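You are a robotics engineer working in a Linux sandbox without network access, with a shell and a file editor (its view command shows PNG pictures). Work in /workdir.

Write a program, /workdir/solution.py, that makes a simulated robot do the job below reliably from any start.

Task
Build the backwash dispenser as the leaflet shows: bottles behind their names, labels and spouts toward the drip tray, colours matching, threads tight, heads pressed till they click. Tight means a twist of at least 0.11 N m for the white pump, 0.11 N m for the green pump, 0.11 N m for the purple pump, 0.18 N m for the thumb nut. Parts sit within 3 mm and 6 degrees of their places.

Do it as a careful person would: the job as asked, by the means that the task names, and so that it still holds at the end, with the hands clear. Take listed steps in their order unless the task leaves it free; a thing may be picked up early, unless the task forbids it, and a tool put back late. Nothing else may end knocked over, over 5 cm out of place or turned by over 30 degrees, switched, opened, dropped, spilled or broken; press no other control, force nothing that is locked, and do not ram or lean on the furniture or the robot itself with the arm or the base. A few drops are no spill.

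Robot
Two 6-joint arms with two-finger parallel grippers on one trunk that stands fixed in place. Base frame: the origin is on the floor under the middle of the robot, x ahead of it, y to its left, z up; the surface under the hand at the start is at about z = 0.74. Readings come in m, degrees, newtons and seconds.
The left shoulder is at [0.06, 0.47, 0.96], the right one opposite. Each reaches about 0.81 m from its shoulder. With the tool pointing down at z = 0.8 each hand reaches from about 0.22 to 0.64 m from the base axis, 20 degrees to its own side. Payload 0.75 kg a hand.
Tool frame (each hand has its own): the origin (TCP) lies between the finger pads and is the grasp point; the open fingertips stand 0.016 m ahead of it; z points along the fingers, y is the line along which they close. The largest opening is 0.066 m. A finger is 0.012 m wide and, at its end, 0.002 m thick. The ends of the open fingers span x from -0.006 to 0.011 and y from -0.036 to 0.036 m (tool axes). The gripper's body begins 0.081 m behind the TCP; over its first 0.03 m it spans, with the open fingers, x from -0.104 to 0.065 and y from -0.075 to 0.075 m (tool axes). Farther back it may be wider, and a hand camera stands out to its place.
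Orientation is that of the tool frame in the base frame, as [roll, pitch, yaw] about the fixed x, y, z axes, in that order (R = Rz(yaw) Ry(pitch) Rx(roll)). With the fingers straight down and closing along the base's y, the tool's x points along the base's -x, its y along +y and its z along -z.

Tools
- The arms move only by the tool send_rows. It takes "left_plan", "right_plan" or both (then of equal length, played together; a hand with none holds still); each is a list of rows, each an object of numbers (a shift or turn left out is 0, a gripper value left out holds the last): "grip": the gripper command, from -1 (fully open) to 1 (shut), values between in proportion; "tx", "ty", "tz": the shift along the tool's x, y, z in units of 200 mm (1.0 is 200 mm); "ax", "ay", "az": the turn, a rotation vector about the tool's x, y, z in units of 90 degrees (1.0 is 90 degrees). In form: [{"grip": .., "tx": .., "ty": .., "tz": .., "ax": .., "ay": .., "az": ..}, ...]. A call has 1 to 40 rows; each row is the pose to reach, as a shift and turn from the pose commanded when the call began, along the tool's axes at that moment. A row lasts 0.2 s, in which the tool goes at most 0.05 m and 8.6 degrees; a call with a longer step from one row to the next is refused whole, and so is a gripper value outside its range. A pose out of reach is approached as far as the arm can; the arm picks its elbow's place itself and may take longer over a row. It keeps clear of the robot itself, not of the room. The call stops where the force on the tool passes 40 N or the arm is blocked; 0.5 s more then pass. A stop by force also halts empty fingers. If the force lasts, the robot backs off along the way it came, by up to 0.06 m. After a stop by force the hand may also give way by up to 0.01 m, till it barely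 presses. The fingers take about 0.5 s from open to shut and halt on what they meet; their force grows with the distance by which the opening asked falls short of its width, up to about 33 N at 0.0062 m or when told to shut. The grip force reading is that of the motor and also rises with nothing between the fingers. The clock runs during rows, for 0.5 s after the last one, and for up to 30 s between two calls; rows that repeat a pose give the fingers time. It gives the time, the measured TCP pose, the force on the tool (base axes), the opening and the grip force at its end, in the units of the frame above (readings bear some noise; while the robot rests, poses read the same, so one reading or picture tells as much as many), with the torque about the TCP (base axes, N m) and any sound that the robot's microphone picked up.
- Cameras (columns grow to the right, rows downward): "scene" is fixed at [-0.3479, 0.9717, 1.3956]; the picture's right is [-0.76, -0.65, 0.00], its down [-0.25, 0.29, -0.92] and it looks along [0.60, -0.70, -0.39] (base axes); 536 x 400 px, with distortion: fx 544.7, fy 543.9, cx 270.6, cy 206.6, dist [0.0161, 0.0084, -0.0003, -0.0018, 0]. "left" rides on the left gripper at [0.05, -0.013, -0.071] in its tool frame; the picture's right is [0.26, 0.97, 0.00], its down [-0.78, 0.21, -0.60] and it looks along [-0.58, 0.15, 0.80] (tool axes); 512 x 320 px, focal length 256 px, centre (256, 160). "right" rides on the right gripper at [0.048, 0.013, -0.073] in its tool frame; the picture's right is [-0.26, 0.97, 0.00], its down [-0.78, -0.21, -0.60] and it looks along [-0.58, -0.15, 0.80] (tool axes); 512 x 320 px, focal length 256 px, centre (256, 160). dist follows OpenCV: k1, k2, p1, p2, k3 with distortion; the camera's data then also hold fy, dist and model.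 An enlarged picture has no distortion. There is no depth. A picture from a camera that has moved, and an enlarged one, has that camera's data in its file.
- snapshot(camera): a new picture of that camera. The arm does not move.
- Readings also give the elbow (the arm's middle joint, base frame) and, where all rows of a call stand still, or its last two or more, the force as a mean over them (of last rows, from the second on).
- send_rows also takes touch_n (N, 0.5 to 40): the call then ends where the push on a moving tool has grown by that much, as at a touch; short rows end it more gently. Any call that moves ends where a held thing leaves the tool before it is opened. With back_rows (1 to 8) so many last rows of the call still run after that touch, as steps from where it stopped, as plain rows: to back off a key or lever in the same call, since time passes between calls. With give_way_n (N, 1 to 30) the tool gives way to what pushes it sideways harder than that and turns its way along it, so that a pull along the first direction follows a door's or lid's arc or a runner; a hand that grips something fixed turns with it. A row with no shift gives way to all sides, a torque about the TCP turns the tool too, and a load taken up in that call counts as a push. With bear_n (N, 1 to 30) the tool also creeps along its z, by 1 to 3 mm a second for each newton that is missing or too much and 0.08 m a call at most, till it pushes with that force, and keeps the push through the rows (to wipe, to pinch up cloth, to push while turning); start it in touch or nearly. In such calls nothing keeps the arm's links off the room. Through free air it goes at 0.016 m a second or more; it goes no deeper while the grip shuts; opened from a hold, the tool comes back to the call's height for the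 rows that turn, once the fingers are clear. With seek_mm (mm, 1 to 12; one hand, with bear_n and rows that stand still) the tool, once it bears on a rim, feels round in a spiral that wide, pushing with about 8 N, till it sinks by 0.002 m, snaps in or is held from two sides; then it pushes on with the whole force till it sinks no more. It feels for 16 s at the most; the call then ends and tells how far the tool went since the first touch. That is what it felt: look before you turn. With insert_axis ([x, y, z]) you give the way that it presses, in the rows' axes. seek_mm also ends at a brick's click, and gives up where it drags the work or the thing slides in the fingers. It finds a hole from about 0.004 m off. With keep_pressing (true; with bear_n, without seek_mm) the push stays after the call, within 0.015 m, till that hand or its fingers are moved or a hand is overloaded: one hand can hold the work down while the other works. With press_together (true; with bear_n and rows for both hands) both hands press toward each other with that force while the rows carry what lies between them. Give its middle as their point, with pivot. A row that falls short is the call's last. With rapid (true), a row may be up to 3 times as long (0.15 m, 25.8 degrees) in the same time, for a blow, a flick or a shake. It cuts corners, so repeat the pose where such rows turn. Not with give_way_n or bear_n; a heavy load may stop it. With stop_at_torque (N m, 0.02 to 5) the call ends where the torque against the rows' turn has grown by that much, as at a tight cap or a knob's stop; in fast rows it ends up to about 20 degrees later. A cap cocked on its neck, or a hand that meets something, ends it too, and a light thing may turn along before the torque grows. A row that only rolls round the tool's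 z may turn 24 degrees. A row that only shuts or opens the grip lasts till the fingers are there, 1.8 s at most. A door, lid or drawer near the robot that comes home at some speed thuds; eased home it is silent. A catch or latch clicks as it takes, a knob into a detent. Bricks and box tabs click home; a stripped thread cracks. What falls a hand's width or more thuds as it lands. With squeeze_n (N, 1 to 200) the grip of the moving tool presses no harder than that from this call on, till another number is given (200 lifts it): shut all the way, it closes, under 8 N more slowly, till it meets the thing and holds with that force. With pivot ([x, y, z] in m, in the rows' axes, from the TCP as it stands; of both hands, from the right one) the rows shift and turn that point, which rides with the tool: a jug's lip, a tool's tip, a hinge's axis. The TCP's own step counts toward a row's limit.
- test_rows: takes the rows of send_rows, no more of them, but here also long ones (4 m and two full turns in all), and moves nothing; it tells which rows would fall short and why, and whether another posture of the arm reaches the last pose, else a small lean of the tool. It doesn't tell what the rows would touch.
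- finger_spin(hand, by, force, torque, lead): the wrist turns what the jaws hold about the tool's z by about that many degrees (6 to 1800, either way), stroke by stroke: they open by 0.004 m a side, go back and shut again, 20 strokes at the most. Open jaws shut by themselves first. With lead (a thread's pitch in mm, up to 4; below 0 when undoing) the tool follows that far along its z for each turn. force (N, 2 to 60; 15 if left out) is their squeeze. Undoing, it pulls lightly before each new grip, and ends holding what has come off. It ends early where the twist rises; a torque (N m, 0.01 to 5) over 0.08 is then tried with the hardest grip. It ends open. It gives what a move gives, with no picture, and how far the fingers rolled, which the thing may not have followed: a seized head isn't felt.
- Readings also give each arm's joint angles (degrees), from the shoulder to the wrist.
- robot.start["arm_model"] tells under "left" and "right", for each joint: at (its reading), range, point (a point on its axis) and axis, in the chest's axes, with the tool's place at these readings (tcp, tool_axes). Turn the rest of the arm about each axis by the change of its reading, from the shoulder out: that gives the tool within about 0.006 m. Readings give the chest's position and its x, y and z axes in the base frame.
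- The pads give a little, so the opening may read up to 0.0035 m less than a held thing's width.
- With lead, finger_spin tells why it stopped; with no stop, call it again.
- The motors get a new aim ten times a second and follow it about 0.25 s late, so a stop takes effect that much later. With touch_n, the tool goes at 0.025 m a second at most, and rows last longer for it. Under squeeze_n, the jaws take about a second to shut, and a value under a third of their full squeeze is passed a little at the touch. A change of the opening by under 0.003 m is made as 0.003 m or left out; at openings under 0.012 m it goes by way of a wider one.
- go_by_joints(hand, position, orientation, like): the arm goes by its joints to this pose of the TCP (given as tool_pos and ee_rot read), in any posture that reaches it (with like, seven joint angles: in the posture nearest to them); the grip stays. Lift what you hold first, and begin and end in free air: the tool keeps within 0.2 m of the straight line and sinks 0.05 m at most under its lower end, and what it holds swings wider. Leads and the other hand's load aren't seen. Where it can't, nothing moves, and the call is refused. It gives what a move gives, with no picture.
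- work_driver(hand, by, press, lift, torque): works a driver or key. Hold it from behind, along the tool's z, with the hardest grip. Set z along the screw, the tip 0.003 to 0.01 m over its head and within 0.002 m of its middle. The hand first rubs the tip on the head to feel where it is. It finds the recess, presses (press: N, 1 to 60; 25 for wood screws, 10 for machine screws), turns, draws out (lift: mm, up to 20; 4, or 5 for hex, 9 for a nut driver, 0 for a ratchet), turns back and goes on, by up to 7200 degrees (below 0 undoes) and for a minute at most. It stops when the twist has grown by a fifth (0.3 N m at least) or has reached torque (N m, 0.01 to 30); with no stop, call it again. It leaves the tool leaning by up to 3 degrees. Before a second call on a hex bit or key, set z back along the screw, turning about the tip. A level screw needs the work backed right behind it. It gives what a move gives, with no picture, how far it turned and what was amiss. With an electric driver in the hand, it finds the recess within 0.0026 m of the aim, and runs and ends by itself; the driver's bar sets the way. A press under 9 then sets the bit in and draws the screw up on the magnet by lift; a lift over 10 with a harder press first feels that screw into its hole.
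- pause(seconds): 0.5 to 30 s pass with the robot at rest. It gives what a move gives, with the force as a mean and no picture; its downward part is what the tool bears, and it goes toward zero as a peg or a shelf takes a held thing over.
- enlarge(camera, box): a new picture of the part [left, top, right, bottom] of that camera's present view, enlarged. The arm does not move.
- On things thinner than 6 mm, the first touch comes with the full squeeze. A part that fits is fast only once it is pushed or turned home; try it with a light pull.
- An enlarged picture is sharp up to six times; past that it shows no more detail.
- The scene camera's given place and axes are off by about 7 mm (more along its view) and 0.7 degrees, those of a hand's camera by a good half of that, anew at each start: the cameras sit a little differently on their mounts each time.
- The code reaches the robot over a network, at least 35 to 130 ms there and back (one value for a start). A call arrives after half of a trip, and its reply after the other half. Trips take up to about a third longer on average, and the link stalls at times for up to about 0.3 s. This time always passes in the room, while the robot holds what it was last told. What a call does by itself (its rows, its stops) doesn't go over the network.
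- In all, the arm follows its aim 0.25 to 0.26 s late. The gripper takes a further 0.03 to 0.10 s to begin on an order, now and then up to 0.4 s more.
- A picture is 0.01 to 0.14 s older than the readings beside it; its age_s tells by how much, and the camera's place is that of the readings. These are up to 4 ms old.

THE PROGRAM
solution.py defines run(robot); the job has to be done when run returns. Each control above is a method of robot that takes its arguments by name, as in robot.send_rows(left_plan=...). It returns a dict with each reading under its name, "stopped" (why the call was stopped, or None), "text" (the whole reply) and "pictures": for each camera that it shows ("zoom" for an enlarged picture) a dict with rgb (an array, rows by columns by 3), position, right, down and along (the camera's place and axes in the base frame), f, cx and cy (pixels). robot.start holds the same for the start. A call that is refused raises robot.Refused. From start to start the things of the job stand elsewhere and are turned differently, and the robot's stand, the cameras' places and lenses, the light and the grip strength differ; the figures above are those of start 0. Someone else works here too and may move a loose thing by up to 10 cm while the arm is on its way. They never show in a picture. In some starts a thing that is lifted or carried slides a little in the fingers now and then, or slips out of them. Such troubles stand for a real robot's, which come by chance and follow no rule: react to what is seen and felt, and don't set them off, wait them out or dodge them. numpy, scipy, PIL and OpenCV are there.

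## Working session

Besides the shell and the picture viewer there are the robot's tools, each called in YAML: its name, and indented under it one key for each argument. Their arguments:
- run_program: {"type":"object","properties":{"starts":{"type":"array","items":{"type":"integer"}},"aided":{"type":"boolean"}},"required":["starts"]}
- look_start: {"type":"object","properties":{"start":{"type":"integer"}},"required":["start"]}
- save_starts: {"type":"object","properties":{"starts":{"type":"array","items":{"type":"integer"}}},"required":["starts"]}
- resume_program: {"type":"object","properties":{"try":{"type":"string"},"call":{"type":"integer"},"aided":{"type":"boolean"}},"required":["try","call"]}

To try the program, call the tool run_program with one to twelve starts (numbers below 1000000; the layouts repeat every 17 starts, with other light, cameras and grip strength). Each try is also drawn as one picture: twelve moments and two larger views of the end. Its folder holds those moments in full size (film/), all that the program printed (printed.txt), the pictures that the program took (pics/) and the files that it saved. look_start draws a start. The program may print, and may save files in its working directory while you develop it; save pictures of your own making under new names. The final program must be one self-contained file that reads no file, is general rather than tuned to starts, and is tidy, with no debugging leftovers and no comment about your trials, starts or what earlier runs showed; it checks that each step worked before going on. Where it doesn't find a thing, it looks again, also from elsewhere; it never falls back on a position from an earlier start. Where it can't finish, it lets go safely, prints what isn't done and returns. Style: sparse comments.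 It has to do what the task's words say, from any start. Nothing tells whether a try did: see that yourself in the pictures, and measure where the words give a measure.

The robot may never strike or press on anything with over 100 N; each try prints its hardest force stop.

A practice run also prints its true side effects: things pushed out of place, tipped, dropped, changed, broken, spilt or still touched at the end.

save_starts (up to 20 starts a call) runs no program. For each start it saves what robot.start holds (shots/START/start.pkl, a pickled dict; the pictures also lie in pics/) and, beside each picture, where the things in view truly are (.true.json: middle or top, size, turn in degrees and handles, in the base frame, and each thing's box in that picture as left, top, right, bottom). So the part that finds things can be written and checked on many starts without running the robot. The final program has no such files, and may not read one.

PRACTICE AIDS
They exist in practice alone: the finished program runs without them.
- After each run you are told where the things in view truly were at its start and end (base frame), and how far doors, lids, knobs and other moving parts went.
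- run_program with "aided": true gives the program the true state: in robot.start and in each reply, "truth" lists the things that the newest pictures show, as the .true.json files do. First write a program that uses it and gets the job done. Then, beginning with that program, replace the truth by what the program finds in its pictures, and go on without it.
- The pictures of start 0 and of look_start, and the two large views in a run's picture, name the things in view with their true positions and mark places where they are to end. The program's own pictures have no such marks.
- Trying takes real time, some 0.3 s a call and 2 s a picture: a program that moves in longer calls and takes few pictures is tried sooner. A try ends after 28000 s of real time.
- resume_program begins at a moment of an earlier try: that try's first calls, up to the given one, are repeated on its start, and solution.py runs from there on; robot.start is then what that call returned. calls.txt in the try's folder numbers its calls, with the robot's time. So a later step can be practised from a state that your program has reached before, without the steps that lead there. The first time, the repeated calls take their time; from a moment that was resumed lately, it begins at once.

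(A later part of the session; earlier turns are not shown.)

View /workdir/tmp/a.png

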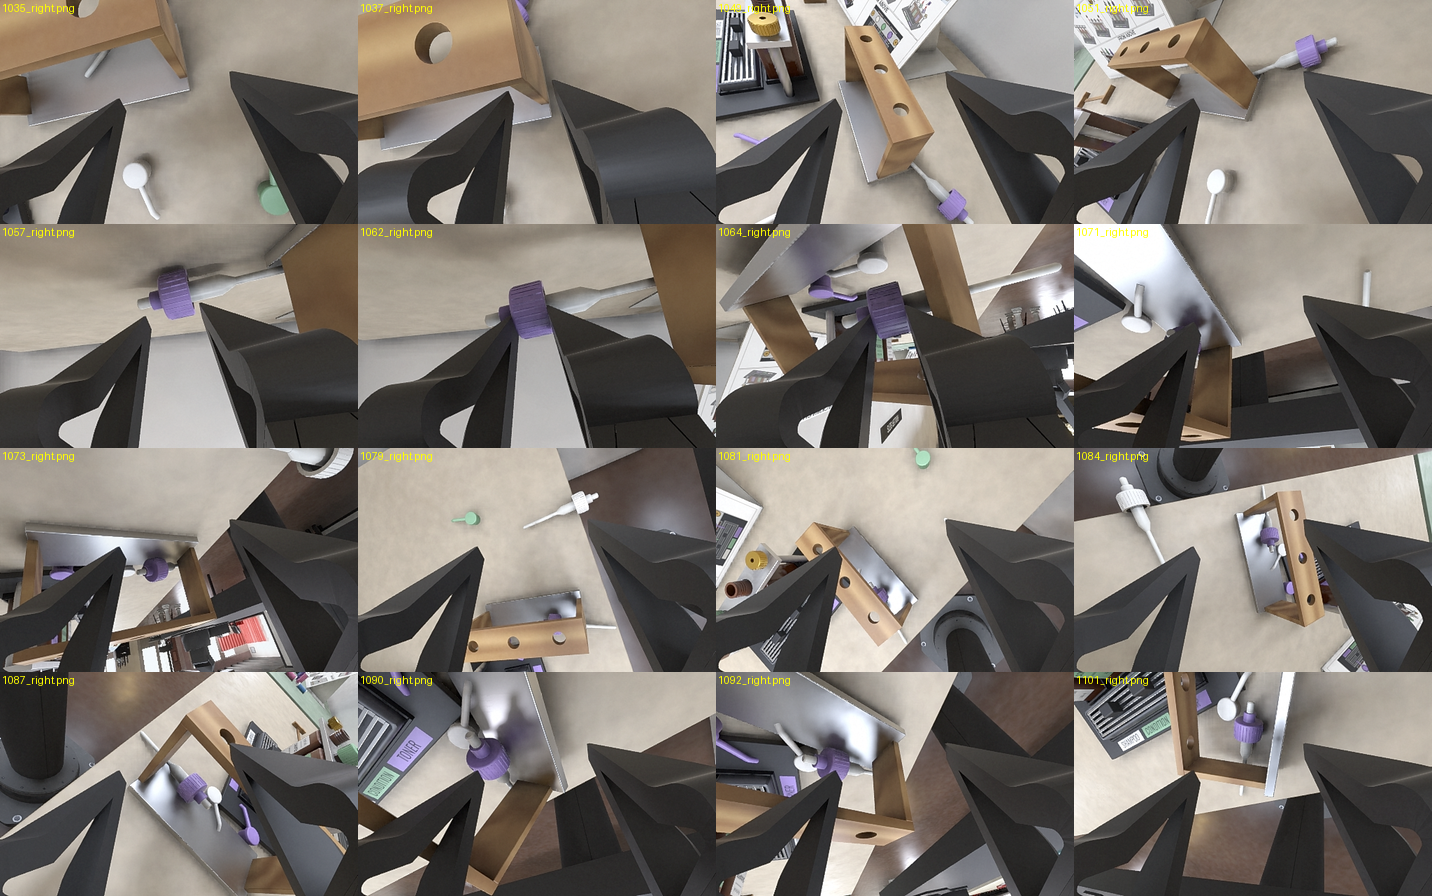

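```bash
cd /workdir && ls src tools exp keep && wc -l src/*.py && cmp solution.py tmp/sol058.py && echo same
```

```text
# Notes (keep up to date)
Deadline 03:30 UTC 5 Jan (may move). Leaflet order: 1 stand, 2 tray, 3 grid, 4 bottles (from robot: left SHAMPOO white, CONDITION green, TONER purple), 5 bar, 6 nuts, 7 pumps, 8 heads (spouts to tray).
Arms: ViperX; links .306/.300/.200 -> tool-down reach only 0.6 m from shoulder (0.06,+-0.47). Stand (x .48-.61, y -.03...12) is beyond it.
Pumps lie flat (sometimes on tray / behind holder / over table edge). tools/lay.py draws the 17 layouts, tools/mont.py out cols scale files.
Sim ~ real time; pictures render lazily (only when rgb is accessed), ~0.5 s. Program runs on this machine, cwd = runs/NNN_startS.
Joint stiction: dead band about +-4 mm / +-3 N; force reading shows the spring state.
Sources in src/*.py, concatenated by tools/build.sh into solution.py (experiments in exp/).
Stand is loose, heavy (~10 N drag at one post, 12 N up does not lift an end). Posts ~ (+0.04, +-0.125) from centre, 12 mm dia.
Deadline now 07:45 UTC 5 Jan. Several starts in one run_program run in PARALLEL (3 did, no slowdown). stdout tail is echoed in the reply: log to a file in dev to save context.
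runs/005_start{2,5,9}/p*.pkl = close-up pictures (dict rgb,position,right,down,along,f,cx,cy,truth,read) for measuring geometry. src/base0.py = throw-away experiment lib (fk/ik verified).
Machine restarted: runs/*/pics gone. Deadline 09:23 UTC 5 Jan
solution.py may hold a probe: restore with tools/build.sh. Investigating label misread of 311 (resume 053_start311 call 71/79)
ed68: labels read only with all 3 bottles found, brightness test, check_label for every bottle. Run 057 = exp/swap.py aided 315-322
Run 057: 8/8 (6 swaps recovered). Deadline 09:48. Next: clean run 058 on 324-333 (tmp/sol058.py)
Run 058 clean (tmp/sol058.py) 328,332-340: 9/10 (slips recovered: 328 pump, 333 grid+nut, 339 bottle); 335 failed: head slipped, holder lost from the model, 11 force stops <=48 N, holder dropped. next unused 341
exp:
bardrop.py
dev.py
drops.py
e1.py
e10.py
e11.py
e12.py
e13.py
e14.py
e15.py
e2.py
e3.py
e4.py
e5.py
e6.py
e7.py
e8.py
e9.py
early.py
full.py
labels.py
r158.py
r176.py
spies.py
swap.py
trayout.py
upto.py

keep:
335
335.tar

src:
a_math.py
b_shape.py
base0.py
c_models.py
d_fit.py
e_arm.py
f_plan.py
g_world.py
h_find.py
i_hands.py
j_clear.py
k_fit.py
l_job.py

tools:
best.py
build.sh
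c.py
clean.py
common.py
data.py
dry.sh
ed.py
fake.py
falls.py
fuzz.py
fz.sh
hands.pkl
heights.py
hs.sh
lay.py
lint.py
mont.py
o.sh
p.py
par.pkl
path.py
plot.py
pm.py
pmodels.py
replay.py
shapefit.py
slips.py
top.py
tr.py
v.py
vdata.py
views.pkl
viz.py
w.py
   131 src/a_math.py
   167 src/b_shape.py
   101 src/base0.py
   189 src/c_models.py
   304 src/d_fit.py
   314 src/e_arm.py
   342 src/f_plan.py
   170 src/g_world.py
   375 src/h_find.py
   225 src/i_hands.py
   261 src/j_clear.py
   243 src/k_fit.py
   198 src/l_job.py
  3020 total
same
```

```bash
cd /workdir && cat src/f_plan.py src/g_world.py
```

```text
# ---------------------------------------------------------------- planning

PAD = 3.5       # mm from the TCP to the middle of the pads, along the tool's x
LET_GO = 9      # mm by which the fingers open to let go
TRUNK = 0.178, 0.95     # x and z of the robot's own crossbeam
STRIDE = np.array([1.5, 1.5, 2, 4, 4, 6])       # degrees of each joint that move the hand about as far
MAKESHIFT = 2   # the cost of a grasp that only serves to fetch a pump


def pinch(point, R, depth):
    return shift(*np.array(point) * MM) @ R @ shift(-PAD * MM, 0, -depth * MM)


@functools.lru_cache
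def grasps(kind):
    """Hand poses in the part's frame, the widths held, the openings to come with, and the costs."""
    out = []

    def around(z, width, depth, most, cost=0, spare=18):
        for azimuth, tilt in itertools.product(range(0, 360, 10), np.arange(-most, most + 1, 7.5)):
            out.append((pinch((0, 0, z), pointing(azimuth, tilt), depth), width, width + spare, cost))

    def across(z, width, depth, places, skews=(0,), cost=0):
        for y, azimuth, tilt, skew in itertools.product(both(places), (90, -90), range(-55, 56, 5), both(skews)):
            out.append((pinch((0, y, z), turn(EY, skew) @ pointing(azimuth, tilt), depth), width, width + 16,
                        (y / 45) ** 2 + (skew / 7) ** 2 + cost))

    def endwise(y, z, width, depth, cost):
        for place, azimuth, tilt in itertools.product(pm(y), (0, 180), range(-50, 51, 5)):
            out.append((pinch((0, place, z), pointing(azimuth, tilt), depth), width, width + 16, cost))

    def both(values):
        return sorted({*values, *np.negative(values)})

    if kind == 'pump':
        around(11, 33.4, 8, 142.5, spare=14)
        for z, width in ((-13, 15), (-50, 5.4), (-70, 5.4), (-88, 5.4)):
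            around(z, width, 12, 142.5, MAKESHIFT + abs(z) / 40, spare=14)
        for azimuth, side in itertools.product(range(0, 360, 5), (90, -90)):
            out.append((pinch((0, 0, 9.7), pointing(azimuth, 90, side), 24.5), 19.4, 32, MAKESHIFT))
    elif kind == 'holder':
        for y, z, side, tilt, roll in itertools.product(pm(90.6), (40, 50, 60), pm(1), range(40, 81, 5), (0, 180)):
            out.append((pinch((-12 * side, y, z), pointing(0, tilt * side, roll), 5), 7.4, 26, 0))
    elif kind == 'tray':
        across(13, 46, 10, (0, 25, 50, 75))
        across(16, 46, 11, (0, 25), cost=1.5)
        endwise(103.7, 12, 2.5, 11, 6.5)
    elif kind == 'grid':
        across(23, 14, 8, (35,))
        endwise(35, 23, 24, 8, 1.5)
    elif kind == 'bar':
        across(4, 42, 6, (0, 35, 52), (0, 5, 10))
        across(5.8, 42, 13, (0, 35, 52), cost=1)
        for y, side, aside, roll in itertools.product(both((25, 35, 45)), pm(1), range(-40, 41, 10), pm(90)):
            out.append((pinch((12 * side, y, 4), pointing(aside, -90 * side, roll), 7), 8, 24, 8))
    elif kind == 'bottle':
        around(112, 24.6, 4, 75)
        for z, azimuth, tilt in itertools.product((45, 72), range(0, 360, 90), np.arange(-135, 136, 7.5)):
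            out.append((pinch((0, 0, z), pointing(azimuth, tilt), 10), 52, WIDEST, 5))
        for azimuth, tilt in itertools.product(range(0, 360, 90), range(90, 271, 5)):      # only to drag it by its foot
            out.append((pinch((0, 0, 12), pointing(azimuth, tilt), 10), 52, WIDEST, np.inf))
    elif kind == 'nut':
        around(12, 27, 9, 60)
        around(9, 27, 11, 150, 6)
    else:
        around(13, 25.6, 8, 60)
        out = [(G, width, gap, 5 * G[0, 1] ** 4) for G, width, gap, _ in out]       # fingers clear of the spout
        around(6, 21.8, 11, 150, 6)
    return [np.array(column) for column in zip(*out)]


def tilt_of(T):
    return np.arccos(np.clip(T[..., 2, 2], -1, 1)) / DEG


class Space:
    """The things that a hand has to keep clear of."""

    def __init__(self, bodies, bounds, floor=TABLE):
        self.X = np.vstack([apply(b.T, b.shape.points) for b in bodies]).astype(np.float32)
        self.X = self.X[self.X[:, 2] > TABLE + 3 * MM]
        self.bounds, self.floor, self.known = bounds, floor, {}

    def room(self, shape, T, far=0.03):
        """The shape's distance from things, from walls and from the table, in mm."""
        C = apply(T, shape.corners)
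        lo, hi = C.min(0), C.max(0)
        X = self.X[self.X[:, 2] > lo[2] - far]
        X = (X[((X > lo - far) & (X < hi + far)).all(1)] - T[:3, 3]) @ T[:3, :3]
        X = X[((X > shape.lo - far) & (X < shape.hi + far)).all(1)]
        walls = lo[1] - self.bounds[0], self.bounds[1] - hi[1], max(lo[::2] - TRUNK)
        return np.minimum([shape.distance(X).min() if len(X) else far, min(walls), lo[2] - self.floor], far) / MM

    def hand_room(self, arm, T, gap):
        key = (arm.side, gap, (T[:3] * 2000).round().astype(int).tobytes())
            self.known[key] = min(self.room(hand_shape(gap, arm.side), T) + (0, 0, 3))

    def way_out(self, arm, T, gap, length=0.055):
        """The cost of the best straight way between T and free air, and its far end."""
        best = np.inf, None
        here = self.hand_room(arm, T, gap)
        for up in (0.0, 1.0, 5.0) if here > 1 else ():
            way = [shift(*unit(up * EZ - T[:3, 2]) * length * s) @ T for s in (0.15, 0.35, 0.65, 1)]
            cost = strain(arm.joints(way)).max() / 2 + 0.02 * up
            if cost < best[0]:
                room = min(here, *[self.hand_room(arm, W, gap) - 1.5 * i for i, W in enumerate(way)])
                cost += (max(8 - room, 0) / 3.5) ** 2 + max(3.5 - room, 0) ** 2 if room > 1 else np.inf
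                if cost < best[0]:
                    best = cost, way[-1]
                if room >= min(here, 8):
                    break
        return best

    def travel_room(self, arm, q, gap):
        T = arm.pose(q)
        room = self.room(hand_shape(gap, arm.side), T)
        return np.minimum(room, self.room(arm.held.shape, T @ arm.load)) if arm.held else room

    def roomiest(self, arm, T, gap, enough, shifts):
        """Of some straight moves from T, the first that has enough room, or else the least cramped."""
        def ease(d):
            Q = arm.joints([shift(*s * d) @ T for s in (0, 0.15, 0.35, 0.65, 1)])
            room = [min(*self.travel_room(arm, q, gap)[:2], enough) for q in Q[1:]]
            return Q[:, 2].min() > 24 and np.abs(np.diff(Q, axis=0)).max() < 40, round(min(room) + np.mean(room))
        return max(shifts, key=ease)

    def ways(self, arm, goal):
        """Ever more roundabout ways to the goal."""
        def raised(q, height):
            T = arm.pose(q)
            inward = unit((arm.shoulder - T[:3, 3]) * (1, 1, 0))
            Q = arm.joints([shift(*height * EZ + back * inward) @ T for back in (0, 0.03, 0.06, 0.1, 0.15)])
            cost = strain(Q) + 0.3 * np.arange(5) + np.abs(Q - q).max(1) / 60
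            return Q[cost.argmin()] if cost.min() < np.inf else q - (0, 110 * height, 0, 0, 0, 0)
        yield [goal]
        heights = np.array([arm.pose(q)[2, 3] for q in (arm.q, goal)])
        for height in (0.04, 0.08, 0.13, 0.2):
            yield [raised((arm.q + goal) / 2, height), goal]
            a, b = map(raised, (arm.q, goal), heights.max() + height - 0.04 - heights)
            yield [a, b, goal]
            yield [a, raised((a + b) / 2, 0.06), b, goal]

    def maze(self, arm, goal, clear, slack):
        """Grows trees of free steps from both ends till they meet, and cuts the corners of that way."""
        chance, trees = np.random.default_rng(len(self.X)), ([[arm.q]], [[goal]])
        for k in range(1200):
            ours, theirs = trees[k % 2], trees[1 - k % 2]
            aim = chance.dirichlet(np.ones(3)) @ (arm.q, goal, arm.parking) + chance.normal(0, 8 * STRIDE)
            way = min(ours, key=lambda way: norm((way[-1] - aim) / STRIDE)) if k % 4 < 2 else ours[chance.integers(len(ours))]
            q = way[-1] + unit(unit((aim - way[-1]) / STRIDE) + chance.normal(0, 0.4, 6)) * STRIDE * chance.uniform(1, 8)
            q = arm.bearing(q, arm.load_at(q), slack / 2) if slack < 180 else q
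            if possible(q) and clear(way[-1], q):
                ours.append(way + [q])
                back = min(theirs, key=lambda way: norm((way[-1] - q) / STRIDE))
                if clear(q, back[-1]):
                    way = ours[-1] + back[::-1] if k % 2 == 0 else back + ours[-1][::-1]
                    for i in range(len(way) - 2, 0, -1):
                        if clear(way[i - 1], way[i + 1]):
                            del way[i]
                    return way[1:]

    def low_ways(self, arm, goal):
        """Ways that take a load round things and raise it only near the higher end, the lowest first."""
        A, B = arm.load_at(arm.q), arm.load_at(goal)
        aside, low, corners = unit(np.cross(B - A, EZ)), min(A[2], B[2]), []
        for s, d, z in itertools.product((0.15, 0.4, 0.65, 0.85, 1), np.arange(-4, 5) * 0.045, (0, 0.03)):
            C = np.r_[(A + s * (B - A) + d * aside)[:2], low + z]
            corners.append([C] + [np.r_[C[:2], B[2]]] * int(B[2] > C[2] + 0.02))

        def legs(corners):
            X = np.array([A, *corners, B])
            return norm(np.diff(X, axis=0)), (X[1:, 2] + X[:-1, 2]) / 2 - TABLE
        for X in sorted([[]] + corners, key=lambda X: legs(X)[0] @ legs(X)[1] ** 2 * (1 + 0.05 * len(X))):
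            shares = np.cumsum(legs(X)[0]) / (legs(X)[0].sum() + 1e-9)
            yield [arm.bearing(arm.q + s * (goal - arm.q), C, 180 if tilt_of(arm.held.T) > 25 else 10)
                   for s, C in zip(shares, X)] + [goal]

    def steadied(self, arm, way, slack):
        """The way, changed so that what the hand holds goes low and straight and tilts by at most some degrees."""
        X, out = np.array([arm.load_at(q) for q in [arm.q] + way]), [arm.q]
        X[:, 2] = np.minimum(X[:, 2], max(X[0, 2], X[-1, 2], TABLE + 0.25) + 0.01)
        for a, b, A, B in zip([arm.q] + way, way, X, X[1:]):
            shares = np.linspace(0, 1, 4 + int(np.abs(b - a).max() / 25))[1:]
            out += [arm.bearing(a + s * (b - a), A + s * (B - A), slack) for s in shares]
        return out[1:-1] + way[-1:] if possible(np.array(out[1:-1])) and np.abs(np.diff(out, axis=0)).max() < 70 else None

    def route(self, arm, goal, gap, edge):
        """Joint postures that lead to the goal through free air; loads go low, level and well in from the bench's edge."""
        poses = arm.pose(arm.q), arm.pose(goal)
        ends = [(T[:3, 3], self.travel_room(arm, q, gap) - 2) for T, q in zip(poses, (arm.q, goal))]

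        def inland(T):
            return edge(apply(T @ arm.load, arm.held.shape.middle)) if arm.held else 1

        def clear(a, b):
            n = int(np.abs((b - a) / STRIDE).max() * max(8 / wanted, 1)) + 1
            for s in sorted(range(1, n + 1), key=lambda i: -(i & -i)):
                q = a + (b - a) * s / n
                T = arm.pose(q)
                need = np.min([room + (wanted - room) * min(norm(T[:3, 3] - p) / 0.1, 1) for p, room in ends], axis=0)
                if (inland(T) < margin or (self.travel_room(arm, q, gap) < need).any()
                        or arm.held and tilt_of(T @ arm.load) > slacks[-1] + 15):
                    return False
            return True
        slacks, margin = [180], min(0.13, *map(inland, poses)) - 0.02
        if arm.held and max(tilt_of(T @ arm.load) for T in poses) < 25:
            slacks = [10, 30] + [180] * (arm.held.kind != 'bottle')
        stages = [(self.low_ways, 16, margin), (self.low_ways, 10, margin - 0.03)] * bool(arm.held)
        for source, wanted, margin in stages + [(self.ways, 25, margin), (self.ways, 10, margin), (self.ways, 10, -1)]:
            for plain in source(arm, goal):
                ways = [self.steadied(arm, plain, slack) for slack in slacks] if arm.held else []
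                for way in filter(None, ways + [plain] * (180 in slacks and source == self.ways)):
                    if all(clear(a, b) for a, b in zip([arm.q] + way, way)):
                        return way
        for wanted in (15, 8, 3):
            if way := self.maze(arm, goal, clear, slacks[-1]):
                return way
        raise Trouble(f'the {arm.name} arm finds no free way')


class Move:
    def __init__(self, cost, arm, grasp, width, gap, goal):
        self.cost, self.arm, self.grasp, self.width, self.gap, self.goal = cost, arm, grasp, width, gap, goal
        self.then = None


@functools.lru_cache
def usable_grasps(kind):
    def clear(G, width, gap, _):
        X = apply(inv(G), SHAPES[kind].points)
        return (hand_shape(int(gap), 1).distance(X).min() > 0.8 * MM
                and finger_shape(round(width + 4)).distance(X).min() > 0.5 * MM)
    ok = np.array([clear(*grasp) for grasp in zip(*grasps(kind))])
    return [column[ok] for column in grasps(kind)]


class Planner:
    """Chooses arms and grasps that take a part to one of its goal poses, by way of the table if need be."""

    def __init__(self, arms, part, space):
        self.arms, self.part, self.space = arms, part, space
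        self.G, self.width, self.gap, self.cost = usable_grasps(part.kind)
        for arm in arms:
            if arm.held is part:
                self.arms, self.G = [arm], inv(arm.load)[None]
                self.width, self.gap, self.cost = np.array([[arm.width], [arm.width + LET_GO], [0]])

    def reach(self, arm, poses, rise):
        """Cost of each grasp at each pose, and up to some height over it, for the arm alone."""
        if len(poses) > 40:
            return np.vstack([self.reach(arm, poses[i:i + 40], rise) for i in range(0, len(poses), 40)])
        H = np.array(poses)[:, None] @ self.G
        lean = 180 - tilt_of(H)
        cost = (lean / 50) ** 2 + (H[..., 2, 1] / 0.35) ** 2
        corners = np.array([(-97, 0, -84), (67, 0, -79), (0, 77, -73), (0, -77, -73)]) * MM
        ok = (lean < 95) & (np.abs(H[..., 2, 1]) < 0.75) & ((H[..., 2, :3] @ corners.T).min(-1) + H[..., 2, 3] > TABLE)
        ok &= H[..., 2, 3] + 0.0156 * H[..., 2, 2] - np.abs(H[..., 2, 1]) * self.gap * MM / 2 > TABLE
        if self.part.kind == 'pump' and tilt_of(poses[0]) < 30:
            ok &= (self.cost < MAKESHIFT) & (lean > 25)
        Q = arm.joints([shift(z=s * rise) @ H[ok] for s in (0, 0.5, 1)])
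        cost[~ok] = np.inf
        cost[ok] += strain(Q).max(0) + np.where(np.ptp(Q, axis=0).max(1) < 70, 0, np.inf)
        return cost

    def crowding(self, arm, pose, i, leaving=False):
        return self.space.way_out(arm, pose @ self.G[i], int(self.width[i] + LET_GO if leaving else self.gap[i]))[0]

    def table(self, starts, goals, rise):
        """Lower bounds on the cost, by arm, start, goal and grasp."""
        return np.array([self.reach(arm, starts, 0.04)[:, None] + self.reach(arm, goals, rise) + self.cost
                         for arm in self.arms])

    def easiest(self, poses, rise=0.04, extra=0.0):
        """The least cost of having the hand on the part in one of these poses, and the hand's body there."""
        bound = np.array([self.reach(arm, poses, rise) for arm in self.arms]) + self.cost + np.reshape(extra, (-1, 1))
        best = np.inf, None
        for k in np.argsort(bound, axis=None)[:1500]:
            a, g, i = np.unravel_index(k, bound.shape)
            if bound[a, g, i] >= best[0] - 0.2:
                break
            hand = Node(poses[g] @ self.G[i], None, hand_shape(int(self.gap[i]), self.arms[a].side))
            best = min(best, (bound[a, g, i] + self.crowding(self.arms[a], poses[g], i), hand), key=lambda b: b[0])
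        return best

    def direct(self, start, goals, rise, limit=np.inf, extra=0.0):
        bound = self.table([start], goals, rise)[:, 0] + np.reshape(extra, (-1, 1))
        best = None
        for k in np.argsort(bound, axis=None)[:3000]:
            a, g, i = np.unravel_index(k, bound.shape)
            cost = bound[a, g, i]
            if cost >= limit:
                break
            if tilt_of(start) < 25:
                wrist = np.subtract(*self.arms[a].joints([start, goals[g]] @ self.G[i]))[3:]
                cost += ((wrist / (120, 120, 240)) ** 2).sum()
            if cost < limit:
                cost += self.crowding(self.arms[a], start, i)
            if cost < limit:
                cost += self.crowding(self.arms[a], goals[g], i, True)
            if cost < limit:
                best, limit = Move(cost, self.arms[a], self.G[i], self.width[i], int(self.gap[i]), goals[g]), cost - 0.2
        return best

    def along(self, way):
        """A grasp that serves all along a way."""
        best = None
        for arm in self.arms:
            bound = self.reach(arm, way, 0).max(0)
            bound[np.abs(np.diff(arm.joints(np.array(way)[:, None] @ self.G), axis=0)).max((0, 2)) > 60] = np.inf
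            for i in np.argsort(bound):
                if bound[i] >= (best.cost if best else np.inf):
                    break
                cost = bound[i] + max(self.crowding(arm, T, i) for T in way)
                if cost < (best.cost if best else np.inf):
                    best = Move(cost, arm, self.G[i], self.width[i], int(self.gap[i]), way[-1])
        return best

    def relay(self, start, stops, extra, goals, rise, limit=np.inf):
        """The first of two moves, to the best of the stops on the table."""
        drops = [shift(z=5 * MM * (self.part.kind == 'bar')) @ T for T in stops]
        at_stop = [np.array([self.reach(arm, poses, 0.04) for arm in self.arms]) for poses in (drops, stops)]
        ends = [np.array([self.reach(arm, poses, height).min(0) + self.cost for arm in self.arms])
                for poses, height in (([start], 0.04), (goals, rise))]
        for (a, arm), i in itertools.product(enumerate(self.arms), range(len(self.G))):
            if ends[0][a, i] < np.inf:
                ends[0][a, i] += self.crowding(arm, start, i)
        first, second = [(at + end[:, None]).min((0, 2)) for at, end in zip(at_stop, ends)]
        bound, best = first + second + extra, None
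        for tried, k in enumerate(np.argsort(bound)[:150]):
            if bound[k] >= limit or (best and tried > 25):
                break
            there = self.direct(start, [drops[k]], 0.04, limit - extra[k] - second[k])
            on = there and self.direct(stops[k], goals, rise, limit - extra[k] - there.cost)
            if on:
                best, best.then, best.goal = there, on, stops[k]
                best.cost += on.cost + extra[k]
                limit = best.cost - 0.2
        return best


# ---------------------------------------------------------------- getting about and getting one's bearings

SIGHT_LINES = np.array([pointing(azimuth, slant, roll) for slant in (0, 15, 30, 45, 60)
                        for azimuth in range(0, 360, 30 if slant else 360) for roll in range(0, 360, 30)])
ERROR_MODES = np.c_[np.diag([0.3, 0.35, 0.35, 0.5, 0.5, 0.5, 0.5, 0.7, 0.3]), [-1.0, 0, 0, 2.8, 0, 0, 0, 0, 0],
                    [0, 0.85, -1.3, 0, 1.7, 0, 0, 0, 0], [0, 0, 0, 0, 0, 2.4, 0, 0, 0]]


def whitener(cov):
    return np.linalg.inv(np.linalg.cholesky(cov))


class Bearings:
    """Knows where the hands truly are and moves them through free air."""

    def __init__(self, robot):
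        self.link = Link(robot)
        self.arms = self.link.arms
        self.stand = Part('stand', shift(0.55, 0, TABLE))
        self.leaflet = Part('leaflet', shift(0.63, 0, TABLE))
        self.leaflet.attach(self.stand)
        self.things, self.sightings = [self.stand, self.leaflet], []
        self.bench, self.floor, self.bounds = self.stand.T, TABLE + 0.13, (-0.55, 0.7)
        self.parked, self.chance, self.leaflet_seen = [], np.random.default_rng(0), 10

    def other(self, arm):
        return self.arms[arm is self.arms[0]]

    def inland(self, X):
        """How far points are from the bench's edges."""
        x, y, _ = np.moveaxis(apply(inv(self.bench), X), -1, 0)
        return np.min([x + 0.27, 0.36 - x, 0.63 - abs(y)], axis=0)

    def bodies(self, *without):
        return [b for b in self.things if b not in without] + [b for arm in self.arms for b in (arm.fingers, arm.body)]

    def space(self, *without, arm=None):
        bodies = [b for b in self.things if b not in without and not (arm and b is arm.held)]
        return Space(bodies + ([self.other(arm).body, self.other(arm).fingers] if arm else []), self.bounds, self.floor)

    def go(self, arm, q, speed=1.0):
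        other = self.other(arm)
        if other not in self.parked:
            self.travel(other, other.parking)
        self.parked = [other]
        self.travel(arm, q, speed)

    def travel(self, arm, q, speed=1.0):
        if q is None:
            raise Trouble(f'the {arm} arm finds no place to look from')
        if arm.astray or arm.flipped:
            arm.reset(arm.parking if arm.flipped else arm.q)
        arm.trust_joints()
        arm.rebase()
        stopped = arm.follow(self.space(arm=arm).route(arm, q, round(float(arm.gap)), self.inland), speed)
        arm.rebase()
        if stopped:
            raise Trouble(f'the {arm} arm was stopped on its way: {stopped}')

    def vantage(self, arm, X, weights, targets, distances, others, near=0.33, wish=None):
        """The share of the weighted points that the arm's camera can see at best, and the posture for it."""
        eye = arm.camera.rel[:3, 3]
        sight = shift(*eye) @ align(EZ, (0.004, 0, 0.016) - eye)
        H = np.vstack([shift(*t) @ SIGHT_LINES @ shift(z=-d) @ inv(sight) for t in targets for d in distances])
        Q = arm.joints(H)
        keep = (strain(Q) < 4) & (H[:, 2, 3] > self.floor + 0.04)
        H, Q = H[keep], Q[keep]
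        C = H @ arm.camera.rel
        c = (X - C[:, None, :3, 3]) @ C[:, :3, :3]
        gain = arm.sees(c) * np.minimum(near / norm(c), 1) ** 2 * weights
        gain *= np.exp(-0.05 * strain(Q) - np.abs(Q - arm.q).max(1) / 1500)[:, None]
        if wish:
            gain *= wish(Q, C)[:, None]
        best, space, bound = (0, None), self.space(arm=arm), gain.sum(1)
        for k in np.argsort(-bound)[:400]:
            if bound[k] <= 1.03 * best[0]:
                break
            if space.travel_room(arm, Q[k], WIDEST).min() > 20:
                best = max(best, (gain[k] @ ~hidden(C[k, :3, 3], X, others), Q[k]), key=lambda b: b[0])
        return best

    def fit_camera(self, arm):
        """Finds how the camera sits on the hand, from the fingers' outlines."""
        given, pairs = {arm.camera: arm.camera.rel}, []
        for gap in (14, 40, WIDEST):
            arm.grip(gap)
            pairs.append((arm.picture(), Node(np.eye(4), arm.hand, finger_shape(round(float(arm.gap), 1)))))
        wide, fingers = pairs[-1]
        T = search(wide, fingers, [arm.hand.T @ shift(z=z * MM) for z in range(-9, 10, 3)], 14, on_table=False)[0][1]
        arm.camera.rel = inv(T) @ arm.camera.T
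        for reach in (8, 5, 3):
            fit = Fit([], [], {arm.camera: spread(3.5, 0.3)}, (), reach, given, pairs)
        arm.map_view(wide)
        return np.mean([fit.score(body) for _, body in pairs])

    def sight_stand(self, arm, wide, reach):
        probe, best = Node(self.stand.T, None, self.stand.shape), (0, None)
        steps = np.arange(-reach, reach + 1, 60) * MM
        poses = [self.stand.T @ flat(x, y, 0, yaw) for x in steps for y in steps for yaw in range(-20, 21, 4)]
        for _, probe.rel in search(wide, probe, poses, 60, [arm.fingers], 7):
            for span in (18, 10, 5):
                fit = Fit([wide], [probe], {probe: spread(20, 5)}, [arm.fingers], span)
            best = max(best, (fit.score(probe), probe.T), key=lambda b: b[0])
            if best[0] > 0.82:
                break
        if best[0] < 0.68:
            return False
        probe.T = best[1]
        pics = [wide] + arm.enlarge(wide, apply(probe.T, probe.shape.corners))
        fit = Fit(pics, [probe], {arm.hand: spread(20, 5)}, [arm.fingers], 2.5)
        self.sightings.append((arm, arm.q, inv(probe.T) @ arm.hand.T, whitener(fit.cov(arm.hand) + spread(1, 0.2))))
        around = apply(probe.T, [(x, y, 0) for x in np.arange(-0.2, 0.1, 0.03) for y in np.arange(-0.3, 0.3, 0.03)])
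        arm.casts += wide.at(wide.hues[..., :2], around[wide.shows(around, [probe, arm.fingers])]).tolist()
        self.solve_joints()
        return True

    def sight_leaflet(self, arm, wide):
        probe, others = Node(np.eye(4), None, self.leaflet.shape), [arm.fingers, self.stand]
        poses = [self.stand.T @ flat(x, y, 0, yaw) for x in (0.12, 0.18, 0.24) for y in np.arange(-0.18, 0.19, 0.06)
                 for yaw in range(-12, 13, 6)]
        for _, probe.T in search(wide, probe, poses, 35, others, 6, 2):
            for span in (16, 8, 4):
                fit = Fit([wide], [probe], {probe: spread((20, 20, 2), (0.3, 0.3, 3))}, others, span)
            seen = fit.seen.get(probe, 0) * fit.score(probe) ** 6
            if seen > self.leaflet_seen and fit.cov(probe)[1, 1] < (4 * MM) ** 2:
                self.leaflet_seen, self.leaflet.T = seen, probe.T

    def solve_joints(self):
        """Fits the stand's place and both arms' joint errors to the sightings of the stand."""
        prior = whitener(ERROR_MODES @ ERROR_MODES.T)

        def residuals(x):
            S, errors = flat(*x[:2] * MM, TABLE, x[2]), dict(zip(self.arms, x[3:].reshape(2, -1)))
            return np.concatenate([prior @ e for e in errors.values()] + [
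                W @ twist(inv(S @ H) @ arm.fk(q + arm.offsets(q, errors[arm]))) for arm, q, H, W in self.sightings])
        x = np.r_[self.stand.p[:2] / MM, yaw_of(self.stand.T), self.arms[0].errors, self.arms[1].errors]
        x = least_squares(residuals, x, loss='soft_l1', f_scale=2.5, ftol=1e-4).x
        misfit = norm(residuals(x)[18:].reshape(-1, 6))
        if len(misfit) > 3 and misfit.max() > 8:
            del self.sightings[misfit.argmax()]
            return self.solve_joints()
        self.stand.T = flat(*x[:2] * MM, TABLE, x[2])
        for arm, errors in zip(self.arms, x[3:].reshape(2, -1)):
            arm.errors = errors
            arm.trust_joints()

    def calibrate(self):
        X = self.stand.shape.edges[::25, :3]
        for arm in self.arms:
            been, camera = [], 0

            def novelty(Q, C):
                apart = np.min([norm((Q - q) * (2, 2, 1, 1, 1, 1)) for q in been] + [np.full(len(Q), 150)], axis=0)
                return (apart + 30) * (C[:, 2, 3] > TABLE + 0.26) * (1 if self.sightings else C[:, 2, 3] - TABLE)
            while sum(s[0] is arm for s in self.sightings) < 5:
                if len(been) == 12:
                    raise Trouble(f'the {arm} camera does not find the stand')
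                distances = (0.3, 0.36) if self.sightings else (0.4,)
                been.append(self.vantage(arm, apply(self.stand.T, X), 1, [self.stand.p], distances, (), 0.4, novelty)[1])
                if camera < 0.6:
                    self.go(arm, arm.parking + (0, 5 * len(been), -5 * len(been), 0, 0, 0))
                    arm.reset(arm.q)
                    camera = self.fit_camera(arm)
                self.go(arm, been[-1])
                wide = arm.picture()
                if self.sight_stand(arm, wide, 30 if self.sightings else 120) and self.leaflet_seen < 50:
                    self.sight_leaflet(arm, wide)
        self.leaflet.attach(None)
```

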